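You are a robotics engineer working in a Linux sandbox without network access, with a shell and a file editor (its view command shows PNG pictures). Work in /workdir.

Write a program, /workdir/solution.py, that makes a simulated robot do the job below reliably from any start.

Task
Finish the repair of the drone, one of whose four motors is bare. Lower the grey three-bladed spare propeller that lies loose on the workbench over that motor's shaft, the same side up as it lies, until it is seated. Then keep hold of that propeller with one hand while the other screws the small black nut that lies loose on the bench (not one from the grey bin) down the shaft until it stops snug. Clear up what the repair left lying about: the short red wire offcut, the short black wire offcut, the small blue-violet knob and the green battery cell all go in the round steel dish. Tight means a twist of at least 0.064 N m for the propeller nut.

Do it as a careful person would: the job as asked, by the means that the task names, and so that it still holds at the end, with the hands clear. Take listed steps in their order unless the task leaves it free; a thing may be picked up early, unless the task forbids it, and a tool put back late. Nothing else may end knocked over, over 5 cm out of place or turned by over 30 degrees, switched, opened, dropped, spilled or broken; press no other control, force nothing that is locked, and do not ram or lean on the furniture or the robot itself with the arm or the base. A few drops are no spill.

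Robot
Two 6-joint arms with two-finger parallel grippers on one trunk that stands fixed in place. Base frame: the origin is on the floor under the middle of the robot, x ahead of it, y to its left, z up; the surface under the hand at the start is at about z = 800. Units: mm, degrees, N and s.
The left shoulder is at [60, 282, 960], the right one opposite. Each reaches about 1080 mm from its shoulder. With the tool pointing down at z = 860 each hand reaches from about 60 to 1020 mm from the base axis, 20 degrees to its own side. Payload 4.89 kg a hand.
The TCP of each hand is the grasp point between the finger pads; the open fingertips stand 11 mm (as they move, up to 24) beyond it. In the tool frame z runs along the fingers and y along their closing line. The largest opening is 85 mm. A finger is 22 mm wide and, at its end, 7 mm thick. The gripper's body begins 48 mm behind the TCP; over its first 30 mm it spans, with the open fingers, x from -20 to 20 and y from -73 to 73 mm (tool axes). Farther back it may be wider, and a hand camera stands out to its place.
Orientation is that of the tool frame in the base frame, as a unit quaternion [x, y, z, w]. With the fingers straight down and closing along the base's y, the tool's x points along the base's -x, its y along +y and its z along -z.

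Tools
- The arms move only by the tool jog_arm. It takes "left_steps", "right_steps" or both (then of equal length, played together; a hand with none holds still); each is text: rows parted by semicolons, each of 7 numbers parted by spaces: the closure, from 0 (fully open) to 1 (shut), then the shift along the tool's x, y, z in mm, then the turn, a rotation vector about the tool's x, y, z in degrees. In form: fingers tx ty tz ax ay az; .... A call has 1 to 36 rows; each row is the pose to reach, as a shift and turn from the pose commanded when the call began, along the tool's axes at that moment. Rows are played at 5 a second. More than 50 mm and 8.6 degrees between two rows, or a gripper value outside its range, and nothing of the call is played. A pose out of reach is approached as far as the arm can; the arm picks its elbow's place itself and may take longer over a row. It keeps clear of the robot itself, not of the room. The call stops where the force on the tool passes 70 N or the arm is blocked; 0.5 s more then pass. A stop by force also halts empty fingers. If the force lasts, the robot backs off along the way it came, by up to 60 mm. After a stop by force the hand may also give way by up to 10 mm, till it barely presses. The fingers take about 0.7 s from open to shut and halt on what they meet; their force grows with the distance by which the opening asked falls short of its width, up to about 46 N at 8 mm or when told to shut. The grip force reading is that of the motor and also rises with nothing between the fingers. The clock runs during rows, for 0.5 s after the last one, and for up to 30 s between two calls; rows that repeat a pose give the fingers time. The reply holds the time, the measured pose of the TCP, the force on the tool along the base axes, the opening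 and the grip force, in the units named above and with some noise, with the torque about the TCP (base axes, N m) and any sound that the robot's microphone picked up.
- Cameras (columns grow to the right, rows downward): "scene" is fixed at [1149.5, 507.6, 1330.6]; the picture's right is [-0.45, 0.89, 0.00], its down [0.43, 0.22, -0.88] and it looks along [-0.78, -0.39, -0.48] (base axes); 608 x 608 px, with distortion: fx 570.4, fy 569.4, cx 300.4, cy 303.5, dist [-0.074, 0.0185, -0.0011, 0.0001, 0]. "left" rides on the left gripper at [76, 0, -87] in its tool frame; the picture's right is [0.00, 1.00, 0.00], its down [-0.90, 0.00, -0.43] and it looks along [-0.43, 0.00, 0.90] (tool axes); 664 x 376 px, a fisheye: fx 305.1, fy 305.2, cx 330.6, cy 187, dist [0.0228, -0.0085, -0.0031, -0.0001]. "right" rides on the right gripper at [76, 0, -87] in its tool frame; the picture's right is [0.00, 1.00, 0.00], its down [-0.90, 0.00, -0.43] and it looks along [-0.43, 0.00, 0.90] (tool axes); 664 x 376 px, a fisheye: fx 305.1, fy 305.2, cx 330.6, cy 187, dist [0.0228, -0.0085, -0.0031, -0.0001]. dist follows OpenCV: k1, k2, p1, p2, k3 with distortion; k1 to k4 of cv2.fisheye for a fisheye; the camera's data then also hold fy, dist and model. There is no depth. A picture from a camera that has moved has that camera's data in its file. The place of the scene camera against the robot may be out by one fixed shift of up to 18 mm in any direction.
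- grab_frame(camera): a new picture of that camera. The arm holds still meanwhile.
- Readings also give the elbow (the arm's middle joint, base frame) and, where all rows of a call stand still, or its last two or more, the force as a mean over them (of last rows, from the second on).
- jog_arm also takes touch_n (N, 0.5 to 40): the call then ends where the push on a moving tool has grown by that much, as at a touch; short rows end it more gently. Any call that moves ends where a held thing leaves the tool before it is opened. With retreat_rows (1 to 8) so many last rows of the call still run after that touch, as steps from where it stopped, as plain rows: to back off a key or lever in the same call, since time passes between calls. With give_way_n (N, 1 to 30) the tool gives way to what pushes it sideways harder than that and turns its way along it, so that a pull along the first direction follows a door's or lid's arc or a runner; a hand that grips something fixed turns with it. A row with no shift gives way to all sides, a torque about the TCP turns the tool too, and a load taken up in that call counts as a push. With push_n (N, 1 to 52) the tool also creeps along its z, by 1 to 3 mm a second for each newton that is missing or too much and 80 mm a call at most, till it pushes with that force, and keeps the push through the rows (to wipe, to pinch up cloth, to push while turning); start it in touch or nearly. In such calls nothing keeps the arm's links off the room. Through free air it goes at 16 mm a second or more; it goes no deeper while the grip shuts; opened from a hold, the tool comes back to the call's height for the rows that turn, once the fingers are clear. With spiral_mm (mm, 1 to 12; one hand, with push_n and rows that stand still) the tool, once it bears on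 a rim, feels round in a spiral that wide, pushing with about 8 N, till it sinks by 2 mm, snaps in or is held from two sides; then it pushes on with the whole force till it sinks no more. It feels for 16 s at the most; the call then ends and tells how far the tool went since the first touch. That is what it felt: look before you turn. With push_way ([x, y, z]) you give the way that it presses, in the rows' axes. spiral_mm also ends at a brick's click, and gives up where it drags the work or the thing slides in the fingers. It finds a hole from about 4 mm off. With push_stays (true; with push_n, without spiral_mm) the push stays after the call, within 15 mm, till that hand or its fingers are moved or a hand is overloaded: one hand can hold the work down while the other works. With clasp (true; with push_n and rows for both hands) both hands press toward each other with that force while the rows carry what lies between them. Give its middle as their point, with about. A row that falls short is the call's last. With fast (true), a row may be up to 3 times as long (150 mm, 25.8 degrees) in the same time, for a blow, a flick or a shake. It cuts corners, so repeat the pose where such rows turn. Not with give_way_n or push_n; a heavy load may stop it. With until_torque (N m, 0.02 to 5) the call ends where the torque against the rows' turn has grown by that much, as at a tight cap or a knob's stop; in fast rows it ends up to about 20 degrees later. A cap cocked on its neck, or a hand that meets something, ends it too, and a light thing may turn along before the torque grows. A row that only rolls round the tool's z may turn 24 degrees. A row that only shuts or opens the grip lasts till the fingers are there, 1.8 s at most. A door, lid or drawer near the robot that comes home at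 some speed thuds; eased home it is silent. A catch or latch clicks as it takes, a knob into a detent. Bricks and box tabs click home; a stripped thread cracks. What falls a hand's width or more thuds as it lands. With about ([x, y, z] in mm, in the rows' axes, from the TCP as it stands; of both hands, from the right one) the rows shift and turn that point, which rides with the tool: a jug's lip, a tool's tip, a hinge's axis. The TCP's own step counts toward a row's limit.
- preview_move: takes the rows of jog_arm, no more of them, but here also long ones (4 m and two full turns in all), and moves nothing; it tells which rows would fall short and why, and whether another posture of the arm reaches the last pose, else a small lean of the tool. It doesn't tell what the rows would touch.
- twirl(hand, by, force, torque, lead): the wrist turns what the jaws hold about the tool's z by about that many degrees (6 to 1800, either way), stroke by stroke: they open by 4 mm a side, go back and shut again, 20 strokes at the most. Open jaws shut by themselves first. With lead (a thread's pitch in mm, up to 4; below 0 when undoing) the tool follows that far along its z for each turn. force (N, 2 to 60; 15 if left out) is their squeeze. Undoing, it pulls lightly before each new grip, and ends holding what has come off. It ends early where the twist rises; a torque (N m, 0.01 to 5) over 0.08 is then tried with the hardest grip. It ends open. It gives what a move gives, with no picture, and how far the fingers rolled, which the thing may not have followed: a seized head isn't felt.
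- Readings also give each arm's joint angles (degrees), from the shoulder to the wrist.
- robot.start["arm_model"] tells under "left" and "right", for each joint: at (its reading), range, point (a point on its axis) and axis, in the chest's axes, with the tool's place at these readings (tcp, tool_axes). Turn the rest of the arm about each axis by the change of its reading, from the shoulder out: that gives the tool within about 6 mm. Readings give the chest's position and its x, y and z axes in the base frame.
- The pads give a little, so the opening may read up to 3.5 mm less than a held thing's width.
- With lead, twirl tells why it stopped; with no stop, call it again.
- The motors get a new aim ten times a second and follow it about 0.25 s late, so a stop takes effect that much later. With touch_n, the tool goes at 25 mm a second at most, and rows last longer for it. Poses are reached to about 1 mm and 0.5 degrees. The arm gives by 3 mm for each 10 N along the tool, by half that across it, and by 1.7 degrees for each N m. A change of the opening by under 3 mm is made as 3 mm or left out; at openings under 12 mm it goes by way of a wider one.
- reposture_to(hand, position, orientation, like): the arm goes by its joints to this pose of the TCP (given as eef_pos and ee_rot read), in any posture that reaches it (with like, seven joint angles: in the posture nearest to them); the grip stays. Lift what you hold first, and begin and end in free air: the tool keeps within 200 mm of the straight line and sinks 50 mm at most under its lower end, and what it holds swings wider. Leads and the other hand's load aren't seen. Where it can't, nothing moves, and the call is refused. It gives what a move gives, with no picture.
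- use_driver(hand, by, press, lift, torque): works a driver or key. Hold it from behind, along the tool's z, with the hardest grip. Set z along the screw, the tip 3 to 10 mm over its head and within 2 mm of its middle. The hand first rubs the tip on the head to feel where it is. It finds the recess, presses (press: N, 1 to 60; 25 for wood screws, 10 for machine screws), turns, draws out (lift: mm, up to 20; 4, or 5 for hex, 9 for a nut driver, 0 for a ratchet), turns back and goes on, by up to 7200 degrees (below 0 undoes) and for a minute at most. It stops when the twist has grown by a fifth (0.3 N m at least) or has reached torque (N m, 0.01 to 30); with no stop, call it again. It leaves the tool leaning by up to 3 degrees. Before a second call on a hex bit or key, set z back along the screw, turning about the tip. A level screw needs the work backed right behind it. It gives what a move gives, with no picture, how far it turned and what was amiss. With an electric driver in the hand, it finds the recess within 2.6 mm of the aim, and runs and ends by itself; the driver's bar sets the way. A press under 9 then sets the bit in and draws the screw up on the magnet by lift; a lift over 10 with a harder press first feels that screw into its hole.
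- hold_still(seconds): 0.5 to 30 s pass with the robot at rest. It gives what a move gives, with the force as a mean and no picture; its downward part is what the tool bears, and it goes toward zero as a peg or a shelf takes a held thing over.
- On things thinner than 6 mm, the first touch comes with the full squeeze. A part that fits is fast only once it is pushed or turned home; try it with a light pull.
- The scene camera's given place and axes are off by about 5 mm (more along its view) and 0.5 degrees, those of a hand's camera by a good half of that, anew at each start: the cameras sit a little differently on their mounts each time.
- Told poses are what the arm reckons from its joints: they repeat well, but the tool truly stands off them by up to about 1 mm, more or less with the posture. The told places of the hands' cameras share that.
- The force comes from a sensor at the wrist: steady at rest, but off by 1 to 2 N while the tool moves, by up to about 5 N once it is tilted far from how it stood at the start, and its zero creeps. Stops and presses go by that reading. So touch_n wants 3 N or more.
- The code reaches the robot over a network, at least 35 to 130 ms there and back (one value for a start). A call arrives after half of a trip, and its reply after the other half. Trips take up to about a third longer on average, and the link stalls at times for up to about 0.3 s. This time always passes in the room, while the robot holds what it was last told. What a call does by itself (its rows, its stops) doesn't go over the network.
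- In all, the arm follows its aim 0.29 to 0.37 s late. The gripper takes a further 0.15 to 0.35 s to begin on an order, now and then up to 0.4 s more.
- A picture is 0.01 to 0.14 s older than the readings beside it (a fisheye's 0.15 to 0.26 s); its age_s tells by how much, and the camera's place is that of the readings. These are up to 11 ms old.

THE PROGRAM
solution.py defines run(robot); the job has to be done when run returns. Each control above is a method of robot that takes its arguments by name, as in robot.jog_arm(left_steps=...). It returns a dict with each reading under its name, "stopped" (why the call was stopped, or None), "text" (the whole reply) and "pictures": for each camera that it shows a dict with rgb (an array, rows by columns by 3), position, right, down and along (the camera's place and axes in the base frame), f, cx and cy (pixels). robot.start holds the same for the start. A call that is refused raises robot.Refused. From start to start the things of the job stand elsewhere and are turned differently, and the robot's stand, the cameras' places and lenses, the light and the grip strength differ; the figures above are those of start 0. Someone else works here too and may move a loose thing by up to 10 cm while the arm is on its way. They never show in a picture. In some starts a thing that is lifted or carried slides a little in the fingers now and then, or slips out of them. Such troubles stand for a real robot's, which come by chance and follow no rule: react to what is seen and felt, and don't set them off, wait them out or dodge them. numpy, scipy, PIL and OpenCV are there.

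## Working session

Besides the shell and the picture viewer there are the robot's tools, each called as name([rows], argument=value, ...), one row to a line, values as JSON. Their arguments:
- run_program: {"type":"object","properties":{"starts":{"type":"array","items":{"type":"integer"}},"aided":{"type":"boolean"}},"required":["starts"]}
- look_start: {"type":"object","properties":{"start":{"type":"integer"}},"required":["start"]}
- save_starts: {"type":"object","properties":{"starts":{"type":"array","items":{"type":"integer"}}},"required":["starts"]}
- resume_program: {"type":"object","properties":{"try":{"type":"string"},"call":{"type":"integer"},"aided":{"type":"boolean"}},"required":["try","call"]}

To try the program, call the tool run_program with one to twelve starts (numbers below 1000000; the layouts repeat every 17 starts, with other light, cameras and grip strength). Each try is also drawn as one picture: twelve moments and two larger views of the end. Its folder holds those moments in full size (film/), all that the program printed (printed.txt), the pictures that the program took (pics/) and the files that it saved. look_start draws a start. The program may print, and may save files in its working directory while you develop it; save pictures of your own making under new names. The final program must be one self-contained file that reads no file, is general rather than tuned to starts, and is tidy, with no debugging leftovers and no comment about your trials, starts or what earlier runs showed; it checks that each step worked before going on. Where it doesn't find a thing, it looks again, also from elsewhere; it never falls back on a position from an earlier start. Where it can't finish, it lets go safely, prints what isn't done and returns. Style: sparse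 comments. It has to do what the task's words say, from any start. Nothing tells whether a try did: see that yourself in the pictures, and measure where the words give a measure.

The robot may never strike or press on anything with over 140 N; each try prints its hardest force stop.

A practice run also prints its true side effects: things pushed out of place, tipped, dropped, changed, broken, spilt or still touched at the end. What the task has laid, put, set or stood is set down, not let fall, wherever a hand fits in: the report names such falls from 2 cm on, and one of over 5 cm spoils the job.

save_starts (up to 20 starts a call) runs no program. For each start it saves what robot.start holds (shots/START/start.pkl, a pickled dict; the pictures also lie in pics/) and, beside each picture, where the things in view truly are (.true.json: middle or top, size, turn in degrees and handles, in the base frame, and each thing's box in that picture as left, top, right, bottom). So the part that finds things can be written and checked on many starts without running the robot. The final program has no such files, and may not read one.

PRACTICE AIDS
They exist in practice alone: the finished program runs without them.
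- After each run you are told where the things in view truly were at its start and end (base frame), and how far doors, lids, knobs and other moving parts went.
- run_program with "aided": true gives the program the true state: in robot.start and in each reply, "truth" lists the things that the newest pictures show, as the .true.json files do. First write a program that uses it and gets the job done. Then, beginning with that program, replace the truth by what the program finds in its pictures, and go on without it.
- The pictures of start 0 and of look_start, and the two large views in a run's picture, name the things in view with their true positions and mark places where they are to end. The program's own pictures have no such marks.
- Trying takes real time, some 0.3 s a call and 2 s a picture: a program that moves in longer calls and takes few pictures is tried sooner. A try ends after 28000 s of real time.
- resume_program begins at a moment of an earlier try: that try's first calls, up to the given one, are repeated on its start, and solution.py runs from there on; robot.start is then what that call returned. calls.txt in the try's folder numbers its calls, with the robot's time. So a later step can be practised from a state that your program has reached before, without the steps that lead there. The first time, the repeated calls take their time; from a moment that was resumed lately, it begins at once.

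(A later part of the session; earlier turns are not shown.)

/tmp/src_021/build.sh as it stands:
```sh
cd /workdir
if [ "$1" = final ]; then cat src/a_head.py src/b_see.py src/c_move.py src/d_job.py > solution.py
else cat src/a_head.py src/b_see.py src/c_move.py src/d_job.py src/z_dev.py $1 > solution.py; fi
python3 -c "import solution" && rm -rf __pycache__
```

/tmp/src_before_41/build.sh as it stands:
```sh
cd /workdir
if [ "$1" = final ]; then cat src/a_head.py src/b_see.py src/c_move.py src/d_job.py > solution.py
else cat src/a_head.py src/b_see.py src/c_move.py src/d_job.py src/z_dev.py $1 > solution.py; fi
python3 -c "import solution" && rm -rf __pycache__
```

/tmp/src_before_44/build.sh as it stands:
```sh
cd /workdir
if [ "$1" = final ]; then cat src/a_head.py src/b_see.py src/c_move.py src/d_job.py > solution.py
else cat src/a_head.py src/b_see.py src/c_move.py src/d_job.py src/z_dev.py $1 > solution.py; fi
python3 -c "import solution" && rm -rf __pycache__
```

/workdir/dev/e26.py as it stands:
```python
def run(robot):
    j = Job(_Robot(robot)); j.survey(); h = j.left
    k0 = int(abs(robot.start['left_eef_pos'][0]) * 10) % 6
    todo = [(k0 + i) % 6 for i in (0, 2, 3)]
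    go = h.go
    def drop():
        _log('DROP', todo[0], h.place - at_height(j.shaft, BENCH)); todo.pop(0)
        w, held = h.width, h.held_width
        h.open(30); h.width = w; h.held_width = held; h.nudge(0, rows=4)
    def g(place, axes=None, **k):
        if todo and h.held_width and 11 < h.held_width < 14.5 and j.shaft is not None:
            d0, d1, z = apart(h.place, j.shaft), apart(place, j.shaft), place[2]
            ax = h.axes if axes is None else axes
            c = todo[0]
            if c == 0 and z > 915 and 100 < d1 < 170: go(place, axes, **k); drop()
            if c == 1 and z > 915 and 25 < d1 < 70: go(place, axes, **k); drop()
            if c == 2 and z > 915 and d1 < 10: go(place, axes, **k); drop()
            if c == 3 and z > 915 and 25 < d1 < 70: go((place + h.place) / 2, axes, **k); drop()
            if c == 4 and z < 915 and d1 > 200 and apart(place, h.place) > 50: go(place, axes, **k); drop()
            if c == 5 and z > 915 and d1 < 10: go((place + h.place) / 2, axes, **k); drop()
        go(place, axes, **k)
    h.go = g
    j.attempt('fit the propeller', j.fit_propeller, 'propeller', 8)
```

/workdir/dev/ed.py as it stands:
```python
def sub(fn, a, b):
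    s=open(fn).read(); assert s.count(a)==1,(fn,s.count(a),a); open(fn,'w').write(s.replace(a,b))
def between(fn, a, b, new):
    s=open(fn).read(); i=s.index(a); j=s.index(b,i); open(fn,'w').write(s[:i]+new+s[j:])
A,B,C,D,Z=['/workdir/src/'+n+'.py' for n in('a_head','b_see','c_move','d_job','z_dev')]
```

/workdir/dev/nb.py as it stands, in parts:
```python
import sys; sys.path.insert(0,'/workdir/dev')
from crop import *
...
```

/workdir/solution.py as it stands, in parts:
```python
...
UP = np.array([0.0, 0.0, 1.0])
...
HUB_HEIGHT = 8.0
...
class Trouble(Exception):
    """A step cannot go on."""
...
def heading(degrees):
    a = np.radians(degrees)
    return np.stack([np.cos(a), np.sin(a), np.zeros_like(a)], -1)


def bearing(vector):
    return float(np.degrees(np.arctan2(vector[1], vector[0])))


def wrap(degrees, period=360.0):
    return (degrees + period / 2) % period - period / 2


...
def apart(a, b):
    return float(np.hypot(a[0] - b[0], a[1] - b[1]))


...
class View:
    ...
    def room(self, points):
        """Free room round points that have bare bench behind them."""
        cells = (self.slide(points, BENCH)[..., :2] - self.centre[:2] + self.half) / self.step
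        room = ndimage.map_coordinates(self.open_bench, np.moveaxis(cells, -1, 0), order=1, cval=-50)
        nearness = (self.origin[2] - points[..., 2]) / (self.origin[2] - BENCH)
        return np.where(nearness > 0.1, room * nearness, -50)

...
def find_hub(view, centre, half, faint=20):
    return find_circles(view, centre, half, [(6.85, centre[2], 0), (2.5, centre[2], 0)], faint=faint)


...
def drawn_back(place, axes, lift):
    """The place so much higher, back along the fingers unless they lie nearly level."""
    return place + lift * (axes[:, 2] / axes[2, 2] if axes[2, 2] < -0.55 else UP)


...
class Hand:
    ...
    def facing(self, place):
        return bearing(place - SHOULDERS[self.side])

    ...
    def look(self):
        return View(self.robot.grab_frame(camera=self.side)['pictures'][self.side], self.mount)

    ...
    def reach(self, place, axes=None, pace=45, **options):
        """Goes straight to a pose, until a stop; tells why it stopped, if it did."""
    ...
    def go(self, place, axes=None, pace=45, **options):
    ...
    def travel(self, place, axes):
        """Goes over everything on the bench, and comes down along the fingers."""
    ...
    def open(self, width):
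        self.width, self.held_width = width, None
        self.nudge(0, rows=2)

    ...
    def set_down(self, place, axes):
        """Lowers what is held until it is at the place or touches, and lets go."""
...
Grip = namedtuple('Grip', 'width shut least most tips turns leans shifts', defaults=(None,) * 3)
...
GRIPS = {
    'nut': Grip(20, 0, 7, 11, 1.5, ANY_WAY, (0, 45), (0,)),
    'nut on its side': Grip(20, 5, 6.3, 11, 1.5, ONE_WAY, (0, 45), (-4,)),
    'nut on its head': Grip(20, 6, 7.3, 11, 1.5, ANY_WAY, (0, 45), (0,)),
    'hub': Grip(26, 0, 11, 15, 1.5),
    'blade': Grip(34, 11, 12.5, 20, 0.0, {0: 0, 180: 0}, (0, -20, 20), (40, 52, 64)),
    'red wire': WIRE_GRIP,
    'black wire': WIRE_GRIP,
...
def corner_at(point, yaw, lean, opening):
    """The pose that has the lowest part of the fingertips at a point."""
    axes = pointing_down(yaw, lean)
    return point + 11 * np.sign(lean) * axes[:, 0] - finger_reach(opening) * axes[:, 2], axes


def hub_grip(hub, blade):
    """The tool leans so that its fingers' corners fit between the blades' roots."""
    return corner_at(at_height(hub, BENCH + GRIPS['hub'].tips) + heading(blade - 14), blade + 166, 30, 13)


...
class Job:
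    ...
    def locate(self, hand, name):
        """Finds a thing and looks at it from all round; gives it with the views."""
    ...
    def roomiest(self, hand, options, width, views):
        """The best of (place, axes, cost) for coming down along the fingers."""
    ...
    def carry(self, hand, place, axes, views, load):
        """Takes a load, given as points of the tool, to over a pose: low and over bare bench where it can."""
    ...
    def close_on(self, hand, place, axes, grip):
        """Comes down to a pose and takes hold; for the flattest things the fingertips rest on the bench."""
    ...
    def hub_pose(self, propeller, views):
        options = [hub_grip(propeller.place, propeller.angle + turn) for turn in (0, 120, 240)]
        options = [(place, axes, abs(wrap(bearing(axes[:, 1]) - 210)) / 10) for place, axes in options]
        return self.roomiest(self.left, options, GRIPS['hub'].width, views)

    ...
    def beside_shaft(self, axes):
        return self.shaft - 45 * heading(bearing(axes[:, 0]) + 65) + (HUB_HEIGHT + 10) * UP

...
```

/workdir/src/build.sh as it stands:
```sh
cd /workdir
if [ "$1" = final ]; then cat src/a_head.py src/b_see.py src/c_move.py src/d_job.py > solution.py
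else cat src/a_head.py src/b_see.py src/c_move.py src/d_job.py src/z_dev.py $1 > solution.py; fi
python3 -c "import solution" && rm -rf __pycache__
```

```bash
cd /workdir && sed -n 280,366p src/d_job.py; cat src/z_dev.py; cat dev/lg.sh dev/sum.sh
```

```text
                top = find_shaft_top(view, spokes.place, 3)
                marks += [(view, spokes.place)] + [(view, top.place)] * (top.score > 0.25)
        if len(marks) < 5:
            raise Trouble('the bare motor is not clear to see')
        self.shaft = at_height(self.left.calibrate(marks), SHAFT_TOP)
        self.motor_views = [View(view.picture, self.left.mount) for view in views]

    def hub_pose(self, propeller, views):
        options = [hub_grip(propeller.place, propeller.angle + turn) for turn in (0, 120, 240)]
        options = [(place, axes, abs(wrap(bearing(axes[:, 1]) - 210)) / 10) for place, axes in options]
        return self.roomiest(self.left, options, GRIPS['hub'].width, views)

    def held_blades(self, propeller):
        place, axes = self.left.taken_at
        return (along_blades(propeller, (28, 56, 84)) - 6 * UP - place) @ axes

    def lies_handy(self, propeller, views):
        """Whether the propeller lies on bare bench, with its hub in reach."""
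        beside = along_blades(propeller, range(40, 91, 5), (-19, 19)) - HUB_HEIGHT * UP
        with suppress(OutOfReach):
            self.hub_pose(propeller, views)
            return apart(propeller.place, self.shaft) > 120 and np.max([v.room(beside) for v in views], 0).min() > 0
        return False

    def bring_back(self, propeller, views):
        """Takes a fallen propeller by one blade to where it lay at first."""
        hand, grip, views = self.left, GRIPS['blade'], views + self.motor_views
        options = [(place, axes, cost - apart(place, self.shaft)) for turn in (0, 120, 240)
                   for place, axes, cost in self.grips(hand, propeller._replace(angle=propeller.angle + turn), grip)]
        place, axes = self.roomiest(hand, options, grip.width, views)
        hand.width = grip.width
        hand.travel(place - 50 * axes[:, 2], axes)
        self.close_on(hand, place, axes, grip)
        away = max(130 - apart(propeller.place, self.shaft), 0) * heading(bearing(propeller.place - self.shaft))
        for shift in (15 * UP, 15 * UP + away, 35 * UP + away):
            hand.go(place + shift, axes, pace=5, touch_n=6)
        turn = Rotation.from_euler('z', hand.facing(self.propeller_home) - hand.facing(place), degrees=True).as_matrix()
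        place, axes = self.propeller_home + turn @ (place - propeller.place), turn @ axes
        self.carry(hand, place, axes, views, self.held_blades(propeller))
        hand.set_down(place + UP, axes)
        self.last_seen['propeller'] = self.propeller_home

    def take_propeller(self):
        """Gives its sighting, the views of it and where the top of its hub is in the tool frame."""
        hand = self.left
        propeller, views = self.locate(hand, 'propeller')
        if 'propeller' not in self.lifted:
            self.propeller_home = propeller.place
        elif not self.lies_handy(propeller, views) and apart(propeller.place, self.propeller_home) > 20:
            self.bring_back(propeller, views)
            propeller, views = self.locate(hand, 'propeller')
        place, axes = self.hub_pose(propeller, views)
        hand.width = GRIPS['hub'].width
        hand.travel(place - 50 * axes[:, 2], axes)
        hub = find_hub(hand.look(), propeller.place, 6)
        if hub.score < 0.25 or apart(hub.place, propeller.place) > 2.5:
            raise Trouble('it has been moved')
        self.close_on(hand, place, axes, GRIPS['hub'])
        self.lifted.add('propeller')
        hub = hand.axes.T @ (propeller.place - hand.place) * [1, 0, 1]
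        hand.go(hand.place + 35 * UP, axes, pace=6)
        return propeller, views, hub

    def beside_shaft(self, axes):
        return self.shaft - 45 * heading(bearing(axes[:, 0]) + 65) + (HUB_HEIGHT + 10) * UP

    def aim_hub(self, hub, axes):
        """Holds the hub beside the shaft and measures both in one picture."""
        hand = self.left
        hand.go(self.beside_shaft(axes) - axes @ hub, axes, pace=15)
        view = hand.look()
        seen = find_hub(view, hand.place + hand.axes @ hub, 7, faint=10)
        motor = spot(view, 'motor', self.shaft, 10)
        if seen.score < 0.2:
            raise Trouble('the hub has shifted in the fingers')
        if not motor:
            self.shaft = None
            raise Trouble('the motor is not where it was')
        self.shaft = at_height(motor.place, SHAFT_TOP)
        return hand.axes.T @ (seen.place - hand.place) + [0.4, 0, 0]

    def lower_onto_shaft(self, foot, axes, depth, least):
        """Lowers a held bore, whose foot is a point of the tool, over the shaft; gives how far it sank, or 0."""
        hand = self.left

        def sunk():
            return SHAFT_TOP - (hand.place + hand.axes @ foot)[2]


# ==== DEV TAIL
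import time as _t, functools as _f, traceback as _tb
np.set_printoptions(precision=2, suppress=True, linewidth=200)
_S = {'n': 0, 'truth': [], 'clock': 0}
def _short(x):
    if isinstance(x, Sighting): return f'S({x.place} a{x.angle:.0f} s{x.score:.2f})'
    if isinstance(x, np.ndarray):
        if x.shape == (3, 3): return f'yaw{wrap(bearing(x[:,1])-90):.0f}/lean{np.degrees(np.arcsin(x[2,0])):.0f}'
        return str(x) if x.size < 9 else 'arr'
    if isinstance(x, (tuple, list)): return '(' + ','.join(_short(i) for i in x[:6]) + ')'
    if isinstance(x, (float, np.floating)): return f'{x:.2f}'
    if isinstance(x, (str, int, bool, np.bool_, type(None))): return str(x)
    return '_'
_print = print
def _log(*a):
    with open('log.txt', 'a') as f: _print(f"[{_S['n']} {_S['clock']:.0f}s]", *a, file=f)
def print(*a): _log('PRINT', *a); _print(f"[{_S['n']}]", *a)
def _trace(owner, name, args=True):
    fn = owner[name] if isinstance(owner, dict) else getattr(owner, name)
    @_f.wraps(fn)
    def w(*a, **k):
        r = fn(*a, **k); _log(name, _short([x for x in a if isinstance(x, str)]) if args else '', '->', _short(r)); return r
    owner.__setitem__(name, w) if isinstance(owner, dict) else setattr(owner, name, w)
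for _n in ('find_spokes', 'find_rotor', 'find_dish', 'find_hub', 'find_shaft_top', 'nut_in_fingers', 'nut_top'): _trace(globals(), _n)
for _n in ('agreed', 'roomiest', 'aim_hub', 'aim_nut', 'lower_onto_shaft', 'lies_in_dish', 'attempt', 'nut_is_on_shaft', 'lies_handy', 'open_spot'): _trace(Job, _n)
_cal = Hand.calibrate
def _c(self, marks):
    r = _cal(self, marks)
    e = [View(v.picture, self.mount).pixel(at_height(r, p[2])) - v.pixel(p) for v, p in marks]
    _log('calibrate', self.side, self.mount, r, 'n', len(marks), 'res', np.abs(e).max().round(2)); return r
Hand.calibrate = _c
_crowd = Job.crowding
def _cr(self, *a, **k):
    r = _crowd(self, *a, **k)
    if not _S.get('quiet'): _log('crowding min/median/max', _short((r.min(), np.median(r), r.max())))
    return r
Job.crowding = _cr
_carry = Job.carry
def _ca(self, hand, *a):
    _S['quiet'] = True; _log('carry from', hand.place)
    try: _carry(self, hand, *a)
    finally: _S['quiet'] = False
    _log('carry to', hand.place)
Job.carry = _ca
class _Robot:
    def __init__(s, r): s.r = r; s.start = r.start; s.Refused = r.Refused
    def __getattr__(s, name):
        def call(**k):
            r = getattr(s.r, name)(**k); _S['n'] += 1; _S['clock'] = r.get('clock', _S['clock'])
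            if name == 'preview_move':
                if 'short' in r['text']: _log('  preview', r['text'].split(':')[2].split(';')[0])
                return r
            if r.get('truth') and name == 'grab_frame':
                t = [(q['name'][-9:], *[round(c) for c in q['centre']], q.get('yaw'), q.get('tilt')) for q in r['truth']
                     if any(w in q['name'] for w in ('spare', 'offcut', 'control knob', 'lithium', 'dish', 'propeller'))]
                new = [q for q in t if q not in _S['truth']]; _S['truth'] += new
                if new: _log('TRUTH', new)
            if name != 'grab_frame':
                h = k.get('hand') or ('left' if 'left_steps' in k else 'right')
                ex = [l for l in r['text'].split('\n') if l and not l.startswith(('left', 'right', 'chest', 'clock'))]
                opt = {a: b for a, b in k.items() if not a.endswith('steps') and a not in ('push_way', 'hand')}
                opt.pop('fast', 0)
                if ex or opt or r[h + '_eef_pos'][2] < 925:
                    _log(' ', h[0], opt or '', r[h + '_eef_pos'], 'F', r[h + '_force'], 'op', r[h + '_opening'], *ex)
            return r
        return call
def run(robot):
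    t0 = _t.time(); Job(_Robot(robot)).run(); print('real', round(_t.time() - t0), 'cpu', round(_t.process_time()), 'clock', _S['clock'])
# usage: lg.sh run from to
awk -v a=$2 -v b=$3 '{n=substr($1,2)+0; if(n>=a&&n<=b)print}' /workdir/runs/$1/log.txt | grep -v "find_spokes\|crowding" | sed "s/the force on the tool changed.*/TOUCH/; s/stopped in row [0-9]* (\(left\|right\) hand)://; s/{'touch_n': \([0-9]*\)}/t\1/; s/{'by': 1080.*0.8}/twirl/; s/; the commanded.*//" | cut -c1-${4:-190}
# usage: sum.sh runprefix : one short block per run
for r in /workdir/runs/$1_*; do
echo "== $(basename $r) spirals $(grep -c spiral_mm $r/log.txt) previews $(grep -c preview $r/log.txt) sunk $(grep -o 'lower_onto_shaft () -> .*' $r/log.txt | cut -d' ' -f4 | tr '\n' ' ') rolled $(grep -o 'rolled: [0-9]*' $r/log.txt | cut -d' ' -f2 | tr '\n' ' ') endz $(grep 'twist at' $r/log.txt | grep -o '[0-9.]*\] F' | cut -d']' -f1 | tr '\n' ' ') snap $(grep -c 'heard: snap' $r/log.txt) thud $(grep -c thud $r/log.txt) calR $(grep 'calibrate right' $r/log.txt | grep -o 'res.*')"
done
```

```bash
cd /workdir && cat src/b_see.py; ls runs | tail -30
```

```text
# ---------------------------------------------------------------- seeing

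class View:
    """A picture from a hand camera. mount corrects the camera's told place and axes."""

    def __init__(self, picture, mount):
        self.picture = picture
        told = Rotation.from_matrix(np.array([picture[k] for k in ('right', 'down', 'along')]).T).as_matrix()
        self.origin = np.array(picture['position']) + told @ mount[:3]
        self.axes = told @ Rotation.from_rotvec(mount[3:], degrees=True).as_matrix()
        height = self.origin[2] - BENCH
        self.half = 1.1 * height
        self.step = self.half / 300
        self.centre = self.origin + 0.3 * height * self.axes[:, 2]

    def pixel(self, points):
        p = self.picture
        q = (points - self.origin) @ self.axes
        r = np.hypot(q[..., 0], q[..., 1]) + 1e-9
        t = np.arctan2(r, q[..., 2])
        t = t * np.polyval([*p['dist'][::-1], 1.0], t * t)
        return q[..., :2] * (t / r)[..., None] * [p['f'], p['fy']] + [p['cx'], p['cy']]

    def slide(self, points, z):
        """Where the lines of sight through the points cross the height z."""
        rays = points - self.origin
        return self.origin + rays * ((z - self.origin[2]) / rays[..., 2:])

    def plan(self, centre, half, step, z):
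        """The picture as a plan at the height z (rows along x), and where it holds anything."""
        ticks = np.arange(-half, half + 1e-6, step)
        x, y = np.meshgrid(centre[0] + ticks, centre[1] + ticks, indexing='ij')
        uv = self.pixel(np.stack([x, y, np.full_like(x, z)], -1)).astype(np.float32)
        rgb = np.asarray(self.picture['rgb'])
        seen = ((uv > 2) & (uv < np.array(rgb.shape[1::-1]) - 3)).all(-1)
        image = cv2.remap(rgb, uv[..., 0], uv[..., 1], cv2.INTER_CUBIC, borderMode=cv2.BORDER_REPLICATE)
        return image.astype(np.float32), seen

    @cached_property
    def tint(self):
        """The plan of the bench with colours as shares of the bare bench's; 0 out of view."""
        image, seen = self.plan(self.centre, self.half, self.step, BENCH)
        image = cv2.GaussianBlur(image, (0, 0), 0.7)
        light = image.mean(2)
        usual = np.median(image[seen & (light >= np.percentile(light[seen], 55))], axis=0)
        share = image / usual
        smooth = cv2.morphologyEx(share.mean(2), cv2.MORPH_GRADIENT, np.ones((7, 7))) < 0.13
        bare = (seen & smooth & (share.min(2) > 0.6) & (np.ptp(share, axis=2) < 0.12)).astype(np.float32)
        spread = 15 / self.step
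        weight = cv2.GaussianBlur(bare, (0, 0), spread)[..., None] + 0.002
        local = (cv2.GaussianBlur(share * bare[..., None], (0, 0), spread) + 0.002) / weight
        return share / local * seen[..., None]

    @cached_property
    def colours(self):
        r, g, b = np.moveaxis(self.tint, 2, 0)
        return {
            'red': r - np.maximum(g, b) > 0.14,
            'green': (g - r > 0.14) & (g - b > 0.04),
            'violet': (b - np.maximum(r, g) > 0.16) & (np.abs(g - r) < 0.35 * (b - r)),
            'dark': (self.tint.max(2) < 0.62) & (np.ptp(self.tint, axis=2) < 0.16),
        }

    @cached_property
    def open_bench(self):
        """Distance to the edge of the bare bench; below 0 where the bench is hidden."""
        light = cv2.GaussianBlur(self.tint.mean(2), (0, 0), 1.0)
        relief = cv2.morphologyEx(light, cv2.MORPH_GRADIENT, np.ones((3, 3)))
        taken = (relief > 0.055) | (np.abs(light - 1) > 0.2) | (np.ptp(self.tint, axis=2) > 0.12)
        taken = cv2.morphologyEx(patches(taken, 40 / self.step ** 2), cv2.MORPH_CLOSE, disc(7 / self.step))
        taken = 1 - patches(taken == 0, 3000 / self.step ** 2)
        return (cv2.distanceTransform(1 - taken, cv2.DIST_L2, 3)
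                - cv2.distanceTransform(taken, cv2.DIST_L2, 3)) * self.step

    def room(self, points):
        """Free room round points that have bare bench behind them."""
        cells = (self.slide(points, BENCH)[..., :2] - self.centre[:2] + self.half) / self.step
        room = ndimage.map_coordinates(self.open_bench, np.moveaxis(cells, -1, 0), order=1, cval=-50)
        nearness = (self.origin[2] - points[..., 2]) / (self.origin[2] - BENCH)
        return np.where(nearness > 0.1, room * nearness, -50)

    def place_of(self, cell, z):
        return self.slide(at_height(self.centre[:2] - self.half + np.asarray(cell) * self.step, BENCH), z)

    def steep(self, place):
        return apart(place, self.origin) < self.origin[2] - place[2]

    def things(self, name):
        """Blobs of this kind's colour and size that lie by themselves on the bench."""
        kind = KINDS[name]
        mask = cv2.morphologyEx(self.colours[kind.colour].astype(np.uint8), cv2.MORPH_CLOSE,
                                disc(1.5 / self.step))
        count, labels, stats, _ = cv2.connectedComponentsWithStats(mask)
        plain = (np.abs(self.tint.mean(2) - 1) < 0.25) & (np.ptp(self.tint, axis=2) < 0.12)
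        found = []
        for k in range(1, count):
            if not 30 < stats[k, cv2.CC_STAT_AREA] * self.step ** 2 < 2200:
                continue
            blob = ndimage.binary_fill_holes(labels == k)
            cells = np.argwhere(blob)
            axis = np.linalg.eigh(np.cov(cells.T))[1][:, 1]
            length = (np.ptp(cells @ axis) + 1) * self.step
            thickness = len(cells) * self.step ** 2 / length
            place = self.place_of(cells.mean(0), BENCH + kind.height)
            if (kind.length[0] < length < kind.length[1] and kind.thickness[0] < thickness < kind.thickness[1]
                    and self.steep(place)):
                away = cv2.distanceTransform((~blob).astype(np.uint8), cv2.DIST_L2, 3) * self.step
                alone = plain[(away > 3) & (away < 10)].mean()
                if alone > kind.alone:
                    found.append(Sighting(place, bearing(axis), alone))
        return found


def disc(radius):
    n = 2 * max(1, int(round(radius))) + 1
    return cv2.getStructuringElement(cv2.MORPH_ELLIPSE, (n, n))


def patches(mask, least):
    """The parts of a mask that have at least so many cells."""
    _, labels, stats, _ = cv2.connectedComponentsWithStats(mask.astype(np.uint8))
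    return (mask & (stats[labels, cv2.CC_STAT_AREA] >= least)).astype(np.uint8)


def square(half, step):
    ticks = np.arange(-int(half / step), int(half / step) + 1) * step
    return np.meshgrid(ticks, ticks, indexing='ij')


def correlate(image, kernel):
    return cv2.filter2D(image.astype(np.float32), -1, kernel.astype(np.float32))


def summit(scores, centre, half, step, z):
    """The best place within half of the middle of a square map of scores, and its score."""
    rim = int(round((len(scores) - 1) / 2 - half / step))
    inner = scores[rim:-rim, rim:-rim]
    i, j = np.array(np.unravel_index(np.argmax(inner), inner.shape)) + rim
    top = scores[i, j]
    sides = np.array([[scores[i - 1, j], scores[i + 1, j]], [scores[i, j - 1], scores[i, j + 1]]])
    nudge = 0.5 * (sides[:, 0] - sides[:, 1]) / np.minimum(sides.sum(1) - 2 * top, -1e-9)
    cell = np.array([i, j]) + np.clip(nudge, -1, 1) - (len(scores) - 1) / 2
    return at_height(centre[:2] + cell * step, z), float(top)


def slopes(view, centre, half, step, z, faint, grey_only=False):
    """Brightness gradients as complex numbers, levelled to about 1 where well above faint."""
    image, seen = view.plan(centre, half, step, z)
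    if grey_only:
        share = cv2.GaussianBlur(image, (0, 0), 1.0) / np.percentile(view.picture['rgb'], 70, axis=(0, 1))
        coloured = np.ptp(share, axis=2) > 0.3 * share.max(2) + 0.06
        seen &= cv2.dilate(coloured.astype(np.uint8), disc(5 / step)) == 0
    gx, gy = np.gradient(cv2.GaussianBlur(image.mean(2), (0, 0), 1.0) / step)
    return (gx + 1j * gy) / (np.hypot(gx, gy) + faint) * seen


def doubled(field):
    return field * field / (np.abs(field) + 1e-9)


def agreement(field, kernel):
    return correlate(field.real, kernel.real) + correlate(field.imag, kernel.imag)


def find_circles(view, centre, half, rings, step=0.2, faint=20, grey_only=False):
    """Edges on one upright axis, each (radius, z, 1 if brighter outside, -1 if darker, 0 if either)."""
    reach = max(ring[0] for ring in rings) + 6 * step
    x, y = square(reach, step)
    outward = np.exp(1j * np.arctan2(y, x))
    scores = 0
    for radius, z, sign in rings:
        field = slopes(view, centre, half + reach, step, z, faint, grey_only)
        band = np.exp(-0.5 * ((np.hypot(x, y) - radius) / (1.5 * step)) ** 2)
        kernel = outward * band / band.sum()
        scores += sign * agreement(field, kernel) if sign else agreement(doubled(field), doubled(kernel))
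    place, score = summit(scores / len(rings), centre, half, step, rings[0][1])
    return Sighting(place, 0.0, score)


def find_rotor(views, centre, half, z, step=2.0):
    """The outline of three blades at the height z."""
    field = sum(doubled(slopes(view, centre, half + 90, step, z, 3)) for view in views) / len(views)
    x, y = square(86, step)
    best = Sighting(centre, 0.0, -1.0)
    for angle in np.arange(0, 120, 1.25 * step):
        scores = []
        for blade in np.radians(angle + np.array([0, 120, 240])):
            along, across = x * np.cos(blade) + y * np.sin(blade), y * np.cos(blade) - x * np.sin(blade)
            edge = np.abs(across) - np.interp(along, [20, 35, 55, 80], [7.5, 8.7, 8, 6])
            outline = np.exp(-0.5 * (edge / 1.3) ** 2) * ((along > 20) & (along < 80))
            scores.append(agreement(field, -np.exp(2j * blade) * outline / outline.sum()))
        place, score = summit((np.mean(scores, 0) + np.min(scores, 0)) / 2, centre, half, step, z)
        if score > best.score:
            best = Sighting(place, float(angle), score)
    return best


def find_spokes(view, centre, half, step=0.3):
    """The six bright spokes on top of a bare motor."""
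    image, seen = view.plan(centre, half + 20, step, MOTOR_TOP)
    light = image.mean(2) / np.percentile(np.asarray(view.picture['rgb']), 75)
    light = np.minimum(light, 1.0) * seen
    x, y = square(19, step)
    best = Sighting(centre, 0.0, -1.0)
    for angle in np.arange(0, 60, 10 * step):
        scores = 0
        for spoke in np.radians(angle + np.arange(0, 360, 60)):
            along, across = x * np.cos(spoke) + y * np.sin(spoke), y * np.cos(spoke) - x * np.sin(spoke)
            ridge = (1 - (across / 0.9) ** 2) * np.exp(-0.5 * (across / 0.9) ** 2) * ((along > 7.5) & (along < 15))
            ridge -= np.abs(ridge) * ridge.sum() / np.abs(ridge).sum()
            scores += np.sqrt(np.maximum(correlate(light, ridge / np.abs(ridge).sum()), 0)) / 6
        place, score = summit(scores, centre, half, step, MOTOR_TOP)
        if score > best.score:
            best = Sighting(place, float(angle), score)
    return best


def find_dish(view, centre, half):
    rings = [(DISH_RADIUS, DISH_RIM, 0), (FLOOR_RADIUS, DISH_FLOOR, 0)]
    return find_circles(view, centre, half, rings, step=1.0, faint=2, grey_only=True)


def find_hub(view, centre, half, faint=20):
    return find_circles(view, centre, half, [(6.85, centre[2], 0), (2.5, centre[2], 0)], faint=faint)


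def find_shaft_top(view, centre, half):
    return find_circles(view, centre, half, [(2.4, SHAFT_TOP, -1)], faint=60)


def spot(view, name, near, within, leniency=1.0):
    """The named thing, if the view shows it that near to a place."""
    if name in KINDS:
        found = [thing for thing in view.things(name) if apart(thing.place, near) < within]
        return min(found, key=lambda thing: apart(thing.place, near), default=None)
    if name == 'motor':
        best, least = find_spokes(view, near, within, 0.3 if within < 30 else 0.6), 0.25
    elif name == 'propeller':
        best, least = find_rotor([view], near, within, BENCH + 5, 1.0 if within < 30 else 2.0), 0.38
    else:
        best, least = find_dish(view, near, within), 0.38
    return best if best.score > leniency * least else None


def nut_top(views, place):
    """The way from a loose nut's flange to its top, by the outline that fits the views best."""
    around, middle = heading(np.arange(0, 360, 15.0)), at_height(place, BENCH + 4)
    turns = Rotation.from_euler('yz', [(0, 0), (180, 0), *((95, yaw) for yaw in range(0, 360, 15))], degrees=True)
    body = np.concatenate([radius * around + z * UP for radius, z in NUT_OUTLINE])
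    bodies, misfits = middle + body @ turns.inv().as_matrix(), np.zeros(len(turns))
    for view in views:
        if spot(view, 'nut', place, 5):
            light = view.plan(middle, 10, 0.1, middle[2])[0].mean(2)
            dark = patches(light < np.percentile(light, (3, 60)) @ (0.6, 0.4), 1000)
            outline = (0.1 * np.argwhere(dark) @ around[:, :2].T).max(0, initial=-30)
            error = (view.slide(bodies, middle[2]) @ around.T).max(1) - outline
            # The lowest two harmonics are only blur and place.
            misfits += (np.abs(np.fft.rfft(error)[:, 2:6]) ** 2).sum(1)
    return turns[np.argmin(misfits)].apply(UP)


def nut_in_fingers(view, place, axes, depth):
    """Where along the tool's x the held nut darkens the gap between the pads, and how clearly."""
    x = np.arange(-20, 20, 0.1)
    points = place + np.stack(np.meshgrid(x, [-1.0, 0.0, 1.0], [depth], indexing='ij'), -1)[:, :, 0] @ axes.T
    uv = view.pixel(points).astype(np.float32)
    rgb = np.asarray(view.picture['rgb'])
    light = cv2.remap(rgb, uv[..., 0], uv[..., 1], cv2.INTER_CUBIC).mean((1, 2)) / np.percentile(rgb, 75)
    rise = ndimage.gaussian_filter1d(light, 6, order=1) * 20
    middles, halves = np.meshgrid(np.arange(-9, 9, 0.1), np.arange(5.5, 7.3, 0.1))
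    near, far = np.interp(middles + halves, x, rise), -np.interp(middles - halves, x, rise)
    best = np.argmax(near + far)
    return float(middles.flat[best]), float(min(near.flat[best], far.flat[best]))
042_start402
042_start403
042_start404
042_start405
042_start406
042_start407
042_start408
042_start409
042_start410
042_start411
043_start400
043_start401
043_start403
043_start409
044_start207
044_start300
044_start401
044_start403
045_start402
045_start404
045_start405
045_start406
045_start407
045_start408
046_start402
046_start404
046_start405
046_start407
046_start408
046_start410
```

```bash
cd /workdir && for r in runs/045_* runs/046_*; do echo "== $r"; grep -E "DROP|PRINT|lies_handy|agreed \(propeller|attempt|TRUTH.*spare" $r/log.txt | cut -c1-170 | head -40; done | head -220
```

```text
== runs/045_start402
[52 88s] agreed (propeller) -> S([363.81 332.26 808.  ] a51 s3.00)
[66 118s] DROP 1 [-43.64 -10.14 123.2 ]
[68 122s] PRINT fit the propeller: it slipped out of the fingers
[91 157s] agreed (propeller) -> S([711.02   9.36 808.  ] a-36 s3.00)
[91 157s] lies_handy () -> False
[101 177s] PRINT fit the propeller: the fingers did not close on it
[112 183s] PRINT fit the propeller: the hand cannot get there
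[134 220s] agreed (propeller) -> S([714.59   5.44 808.  ] a-42 s3.00)
[134 220s] lies_handy () -> False
[142 237s] PRINT fit the propeller: the fingers did not close on it
[166 275s] agreed (propeller) -> S([716.5    2.22 808.  ] a-45 s3.00)
[166 275s] lies_handy () -> False
[178 297s] PRINT fit the propeller: the fingers did not close on it
[190 306s] PRINT fit the propeller: the hand cannot get there
[212 345s] agreed (propeller) -> S([718.25  -1.8  808.  ] a-48 s3.00)
[212 345s] lies_handy () -> False
[220 364s] PRINT fit the propeller: the fingers did not close on it
[231 370s] PRINT fit the propeller: the hand cannot get there
[231 370s] PRINT NOT DONE: fit the propeller
[231 370s] attempt (fit the propeller,propeller) -> False
== runs/045_start404
[53 92s] agreed (propeller) -> S([522.96 417.44 808.  ] a-34 s3.00)
[68 126s] DROP 0 [-133.44   13.23  123.1 ]
[70 129s] PRINT fit the propeller: it slipped out of the fingers
[81 135s] PRINT fit the propeller: the hand cannot get there
[94 153s] PRINT fit the propeller: the hand cannot get there
[107 165s] PRINT fit the propeller: the hand cannot get there
[117 170s] PRINT fit the propeller: the hand cannot get there
[127 180s] PRINT fit the propeller: the hand cannot get there
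[140 195s] PRINT fit the propeller: the hand cannot get there
[150 200s] PRINT fit the propeller: the hand cannot get there
[150 200s] PRINT NOT DONE: fit the propeller
[150 200s] attempt (fit the propeller,propeller) -> False
== runs/045_start405
[52 84s] agreed (propeller) -> S([468.76 335.44 808.  ] a26 s3.00)
[66 116s] DROP 0 [-143.05   32.66  122.8 ]
[68 120s] PRINT fit the propeller: it slipped out of the fingers
[91 158s] agreed (propeller) -> S([558.4    8.05 808.  ] a-39 s3.00)
[92 158s] lies_handy () -> False
[101 177s] PRINT fit the propeller: the fingers did not close on it
[125 216s] agreed (propeller) -> S([560.01   3.97 808.  ] a-42 s3.00)
[126 216s] lies_handy () -> False
[135 235s] PRINT fit the propeller: the fingers did not close on it
[159 274s] agreed (propeller) -> S([562.91  -1.46 808.  ] a-46 s3.00)
[160 274s] lies_handy () -> False
[168 290s] PRINT fit the propeller: it slipped out of the fingers
[169 291s] PRINT getting clear: the left hand did not get there (stopped in row 3 (left hand): the held thing left the tool; the commanded pose is now the measured one)
[193 330s] agreed (propeller) -> S([565.69  -6.52 808.  ] a-50 s3.00)
[194 330s] lies_handy () -> False
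[202 349s] PRINT fit the propeller: the fingers did not close on it
[226 389s] agreed (propeller) -> S([566.97 -10.98 808.  ] a-51 s3.00)
[227 389s] lies_handy () -> False
[235 407s] PRINT fit the propeller: the fingers did not close on it
[259 446s] agreed (propeller) -> S([565.15 -11.05 808.  ] a-52 s3.00)
[260 446s] lies_handy () -> False
[269 464s] PRINT fit the propeller: the fingers did not close on it
[293 505s] agreed (propeller) -> S([562.66 -10.98 808.  ] a-54 s3.00)
[294 505s] lies_handy () -> False
[303 523s] PRINT fit the propeller: the fingers did not close on it
[304 526s] PRINT NOT DONE: fit the propeller
[304 526s] attempt (fit the propeller,propeller) -> False
== runs/045_start406
[52 93s] agreed (propeller) -> S([362.08 361.62 808.  ] a45 s3.00)
[63 115s] PRINT fit the propeller: it slipped out of the fingers
[86 154s] agreed (propeller) -> S([364.9  366.26 808.  ] a42 s3.00)
[87 154s] lies_handy () -> True
[100 181s] DROP 0 [-335.97  378.72  128.4 ]
[102 184s] PRINT fit the propeller: it slipped out of the fingers
[126 223s] agreed (propeller) -> S([365.74 405.82 808.  ] a48 s3.00)
[127 223s] lies_handy () -> True
[144 258s] DROP 2 [ -1.58   1.02 119.8 ]
[146 262s] PRINT fit the propeller: it slipped out of the fingers
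[169 298s] agreed (propeller) -> S([648.02  29.63 808.  ] a50 s3.00)
[170 298s] lies_handy () -> False
[198 355s] agreed (propeller) -> S([362.34 361.71 808.  ] a-30 s3.00)
[213 386s] DROP 3 [-89.28  -0.38 122.8 ]
[215 389s] PRINT fit the propeller: it slipped out of the fingers
[238 426s] agreed (propeller) -> S([618.65  25.45 808.  ] a-26 s3.00)
[239 426s] lies_handy () -> False
[247 444s] PRINT fit the propeller: the fingers did not close on it
[271 481s] agreed (propeller) -> S([620.72  22.27 808.  ] a-32 s3.00)
[272 481s] lies_handy () -> False
[286 515s] PRINT fit the propeller: it slipped out of the fingers
[310 555s] agreed (propeller) -> S([376.98 361.8  808.  ] a1 s3.00)
[311 555s] lies_handy () -> True
[347 628s] attempt (fit the propeller,propeller) -> True
== runs/045_start407
[52 91s] agreed (propeller) -> S([481.11 442.1  808.  ] a57 s3.00)
[64 117s] DROP 0 [-279.4   403.59  128.2 ]
[66 121s] PRINT fit the propeller: it slipped out of the fingers
[89 158s] agreed (propeller) -> S([486.06 459.24 808.  ] a59 s3.00)
[90 158s] lies_handy () -> True
[107 192s] DROP 2 [ -0.3    1.01 119.8 ]
[109 195s] PRINT fit the propeller: it slipped out of the fingers
[132 230s] agreed (propeller) -> S([749.08 124.24 808.  ] a-36 s3.00)
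[132 230s] lies_handy () -> False
[140 247s] PRINT fit the propeller: it slipped out of the fingers
[164 284s] agreed (propeller) -> S([761.59 120.85 808.  ] a-22 s3.00)
[164 284s] lies_handy () -> False
[172 299s] PRINT fit the propeller: it slipped out of the fingers
[195 337s] agreed (propeller) -> S([767.3  122.17 808.  ] a-14 s2.00)
[195 337s] lies_handy () -> False
[223 397s] agreed (propeller) -> S([480.48 443.93 808.  ] a18 s3.00)
[238 425s] DROP 3 [-101.6     9.71  122.6 ]
[240 429s] PRINT fit the propeller: it slipped out of the fingers
[263 462s] agreed (propeller) -> S([659.62  83.47 808.  ] a-26 s3.00)
[264 462s] lies_handy () -> False
[273 481s] PRINT fit the propeller: the fingers did not close on it
[296 518s] agreed (propeller) -> S([663.77  78.43 808.  ] a-33 s3.00)
[297 518s] lies_handy () -> False
[305 535s] PRINT fit the propeller: the fingers did not close on it
[329 573s] agreed (propeller) -> S([665.84  75.77 808.  ] a-36 s3.00)
[330 573s] lies_handy () -> False
[338 590s] PRINT fit the propeller: the fingers did not close on it
[339 592s] PRINT NOT DONE: fit the propeller
[339 592s] attempt (fit the propeller,propeller) -> False
== runs/045_start408
[52 86s] agreed (propeller) -> S([478.79 443.2  808.  ] a5 s3.00)
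[66 119s] DROP 3 [-89.31  -4.5  123.3 ]
[68 123s] PRINT fit the propeller: it slipped out of the fingers
[91 162s] agreed (propeller) -> S([665.14  72.79 808.  ] a-26 s3.00)
[92 162s] lies_handy () -> False
[100 180s] PRINT fit the propeller: the fingers did not close on it
[124 220s] agreed (propeller) -> S([669.9   66.86 808.  ] a-32 s3.00)
[125 220s] lies_handy () -> False
[134 244s] PRINT fit the propeller: the fingers did not close on it
[158 282s] agreed (propeller) -> S([674.37  62.55 808.  ] a-37 s3.00)
[159 282s] lies_handy () -> False
[168 302s] PRINT fit the propeller: the fingers did not close on it
[191 340s] agreed (propeller) -> S([676.55  57.27 808.  ] a-42 s3.00)
[192 340s] lies_handy () -> False
[200 357s] PRINT fit the propeller: the fingers did not close on it
[224 398s] agreed (propeller) -> S([678.71  51.74 808.  ] a-48 s3.00)
[225 398s] lies_handy () -> False
[233 416s] PRINT fit the propeller: the fingers did not close on it
[256 451s] agreed (propeller) -> S([680.58  46.1  808.  ] a-53 s3.00)
[257 451s] lies_handy () -> False
[266 469s] PRINT fit the propeller: the fingers did not close on it
[290 509s] agreed (propeller) -> S([682.48  39.06 808.  ] a-58 s3.00)
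[291 509s] lies_handy () -> False
[299 528s] PRINT fit the propeller: the fingers did not close on it
[300 530s] PRINT NOT DONE: fit the propeller
[300 530s] attempt (fit the propeller,propeller) -> False
== runs/046_start402
[52 90s] agreed (propeller) -> S([363.81 332.32 808.  ] a51 s3.00)
[67 124s] DROP 1 [-44.64 -10.4  122.5 ]
[69 128s] PRINT fit the propeller: it slipped out of the fingers
[92 165s] agreed (propeller) -> S([699.09   5.57 808.  ] a-29 s3.00)
[93 165s] lies_handy () -> False
[105 190s] PRINT fit the propeller: the fingers did not close on it
[129 230s] agreed (propeller) -> S([703.16   2.56 808.  ] a-36 s3.00)
[130 230s] lies_handy () -> False
[141 255s] PRINT fit the propeller: the fingers did not close on it
[165 293s] agreed (propeller) -> S([706.98  -2.46 808.  ] a-40 s3.00)
[166 293s] lies_handy () -> False
[175 316s] PRINT fit the propeller: the fingers did not close on it
[199 354s] agreed (propeller) -> S([709.16  -5.85 808.  ] a-42 s3.00)
[200 354s] lies_handy () -> False
[209 375s] PRINT fit the propeller: the fingers did not close on it
[232 411s] agreed (propeller) -> S([710.97  -9.63 808.  ] a-44 s3.00)
[233 411s] lies_handy () -> False
[241 431s] PRINT fit the propeller: the left hand did not get there (stopped in row 2 (left hand): the force on the tool changed by as much as was asked; the commanded po
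[242 434s] PRINT getting clear: it slipped out of the fingers
[264 469s] agreed (propeller) -> S([712.83 -12.35 808.  ] a-46 s3.00)
[265 469s] lies_handy () -> False
[274 490s] PRINT fit the propeller: the fingers did not close on it
[297 526s] agreed (propeller) -> S([715.39 -16.01 808.  ] a-50 s2.00)
[298 526s] lies_handy () -> False
[306 546s] PRINT fit the propeller: it slipped out of the fingers
[307 547s] PRINT getting clear: the left hand did not get there (stopped in row 3 (left hand): the held thing left the tool; the commanded pose is now the measured one)
[308 548s] PRINT NOT DONE: fit the propeller
[308 548s] attempt (fit the propeller,propeller) -> False
== runs/046_start404
[53 92s] agreed (propeller) -> S([523.21 417.53 808.  ] a-34 s3.00)
[71 131s] DROP 0 [-133.1    14.29  122.7 ]
[73 134s] PRINT fit the propeller: it slipped out of the fingers
[97 167s] agreed (propeller) -> S([664.25  48.29 808.  ] a-29 s3.00)
[98 167s] lies_handy () -> False
[108 190s] PRINT fit the propeller: the left hand did not get there (stopped in row 4 (left hand): the held thing left the tool; the commanded pose is now the measured on
[109 192s] PRINT getting clear: it slipped out of the fingers
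[129 219s] agreed (propeller) -> S([666.49  48.73 808.  ] a-31 s3.00)
[130 219s] lies_handy () -> False
[144 246s] PRINT fit the propeller: the left hand did not get there (stopped in row 4 (left hand): the held thing left the tool; the commanded pose is now the measured on
[145 248s] PRINT getting clear: it slipped out of the fingers
[168 280s] agreed (propeller) -> S([670.23  48.09 808.  ] a-32 s3.00)
[169 280s] lies_handy () -> False
[178 301s] PRINT fit the propeller: it slipped out of the fingers
[179 302s] PRINT getting clear: the left hand did not get there (stopped in row 3 (left hand): the held thing left the tool; the commanded pose is now the measured one)
[203 336s] agreed (propeller) -> S([668.53  45.18 808.  ] a-33 s3.00)
[204 336s] lies_handy () -> False
[214 358s] PRINT fit the propeller: it slipped out of the fingers
[215 359s] PRINT getting clear: the left hand did not get there (stopped in row 4 (left hand): the held thing left the tool; the commanded pose is now the measured one)
[239 391s] agreed (propeller) -> S([667.2   42.01 808.  ] a-31 s3.00)
[240 391s] lies_handy () -> False
[249 413s] PRINT fit the propeller: it slipped out of the fingers
[270 442s] agreed (propeller) -> S([672.48  45.7  808.  ] a-28 s3.00)
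[271 442s] lies_handy () -> False
[282 467s] PRINT fit the propeller: it slipped out of the fingers
[303 496s] agreed (propeller) -> S([674.71  45.97 808.  ] a-27 s3.00)
[304 496s] lies_handy () -> False
[314 519s] PRINT fit the propeller: it slipped out of the fingers
[315 521s] PRINT NOT DONE: fit the propeller
[315 521s] attempt (fit the propeller,propeller) -> False
== runs/046_start405
[52 89s] agreed (propeller) -> S([468.31 335.18 808.  ] a25 s3.00)
[66 122s] DROP 0 [-142.09   32.59  122.8 ]
[68 126s] PRINT fit the propeller: it slipped out of the fingers
[91 163s] agreed (propeller) -> S([560.73   8.01 808.  ] a-37 s3.00)
[92 163s] lies_handy () -> False
[102 186s] PRINT fit the propeller: it slipped out of the fingers
[125 224s] agreed (propeller) -> S([563.12  10.75 808.  ] a-35 s3.00)
[126 224s] lies_handy () -> False
[135 246s] PRINT fit the propeller: it slipped out of the fingers
[158 284s] agreed (propeller) -> S([564.72   9.19 808.  ] a-36 s3.00)
[159 284s] lies_handy () -> False
[168 306s] PRINT fit the propeller: it slipped out of the fingers
[169 307s] PRINT getting clear: the left hand did not get there (stopped in row 4 (left hand): the held thing left the tool; the commanded pose is now the measured one)
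[192 342s] agreed (propeller) -> S([563.31   8.84 808.  ] a-35 s3.00)
[193 342s] lies_handy () -> False
```

```bash
cd /workdir && cp -r src /tmp/src_before_47 && cat > /tmp/p.py <<'EOF'
import sys; sys.path.insert(0,'/workdir/dev')
from ed import *
between(D, "    def hub_pose(self", "    def beside_shaft(self", '''    def hub_pose(self, propeller, views):
        options = [hub_grip(propeller.place, propeller.angle + turn) for turn in (0, 120, 240)]
        options = [(place, axes, abs(wrap(bearing(axes[:, 1]) - 210)) / 10) for place, axes in options]
        return self.roomiest(self.left, options, GRIPS['hub'].width, views)

    def held_blades(self, propeller):
        place, axes = self.left.taken_at
        return (along_blades(propeller, (28, 56, 84)) - 6 * UP - place) @ axes

    def lies_free(self, propeller, views):
        """Whether the propeller lies on bare bench, away from the motor."""
        beside = along_blades(propeller, range(40, 91, 5), (-19, 19)) - HUB_HEIGHT * UP
        return apart(propeller.place, self.shaft) > 120 and np.max([view.room(beside) for view in views], 0).min() > 0

    def draw_out(self, propeller, views):
        """Slides a propeller out from under the motor, with the fingertips on one blade."""
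        hand, away = self.left, 55 * heading(bearing(propeller.place - self.shaft))
        options = [(*corner_at(point, yaw, lean, 0), 3 * lean - apart(point, self.shaft))
                   for point in along_blades(propeller, (45, 65)) for yaw in range(0, 360, 30) for lean in (0, 20)]
        place, axes = self.roomiest(hand, options, 0, views + self.motor_views)
        hand.width = 0
        hand.travel(drawn_back(place, axes, 10), axes)
        hand.reach(place - 6 * UP, pace=1.5, touch_n=4)
        hand.reach(hand.place + away, pace=4, push_n=5, push_way=(axes.T @ -UP).tolist())
        self.last_seen['propeller'] = propeller.place + away

    def bring_back(self, propeller, views):
        """Takes the held propeller out from among things, and lays it flat where it was at first."""
        hand = self.left
        place, axes = hand.taken_at
        away = max(120 - apart(propeller.place, self.shaft), 0) * heading(bearing(propeller.place - self.shaft))
        for shift in (15 * UP, 15 * UP + away, 35 * UP + away):
            hand.go(place + shift, axes, pace=5, touch_n=6)
        turn = Rotation.from_euler('z', hand.facing(self.propeller_home) - hand.facing(place), degrees=True).as_matrix()
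        place, axes = self.propeller_home + turn @ (place - propeller.place), turn @ axes
        self.carry(hand, place, axes, views + self.motor_views, self.held_blades(propeller))
        hand.set_down(place + UP, axes)
        self.last_seen['propeller'] = self.propeller_home

    def take_hub(self, propeller, views):
        hand = self.left
        place, axes = self.hub_pose(propeller, views)
        hand.width = GRIPS['hub'].width
        hand.travel(place - 50 * axes[:, 2], axes)
        hub = find_hub(hand.look(), propeller.place, 6)
        if hub.score < 0.25 or apart(hub.place, propeller.place) > 2.5:
            raise Trouble('it has been moved')
        self.close_on(hand, place, axes, GRIPS['hub'])
        self.lifted.add('propeller')

    def take_propeller(self):
        """Gives its sighting, the views of it and where the top of its hub is in the tool frame."""
        hand = self.left
        for _ in range(4):
            propeller, views = self.locate(hand, 'propeller')
            if 'propeller' not in self.lifted:
                self.propeller_home = propeller.place
            if apart(propeller.place, self.shaft) < 75:
                self.draw_out(propeller, views)
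                continue
            self.take_hub(propeller, views)
            if apart(propeller.place, self.propeller_home) < 20 or self.lies_free(propeller, views):
                hub = hand.axes.T @ (propeller.place - hand.place) * [1, 0, 1]
                hand.go(hand.place + 35 * UP, pace=6)
                return propeller, views, hub
            self.bring_back(propeller, views)
        raise Trouble('it does not come free')

''')
sub(D, "    'blade': Grip(34, 11, 12.5, 20, 0.0, {0: 0, 180: 0}, (0, -20, 20), (40, 52, 64)),\n", "")
sub(Z, "'lies_handy'", "'lies_free', 'draw_out', 'bring_back'")
EOF
python3 /tmp/p.py && sed -i 's/todo = \[(k0 + i) % 6 for i in (0, 2, 3)\]/todo = [(1, 5, 2, 0, 3, 1)[k0], (3, 0, 1, 5, 1, 2)[k0]]/' dev/e26.py && sh src/build.sh dev/e26.py && python3 -c "import ast;ast.parse(open('solution.py').read())"
```

```text
(no output)
```

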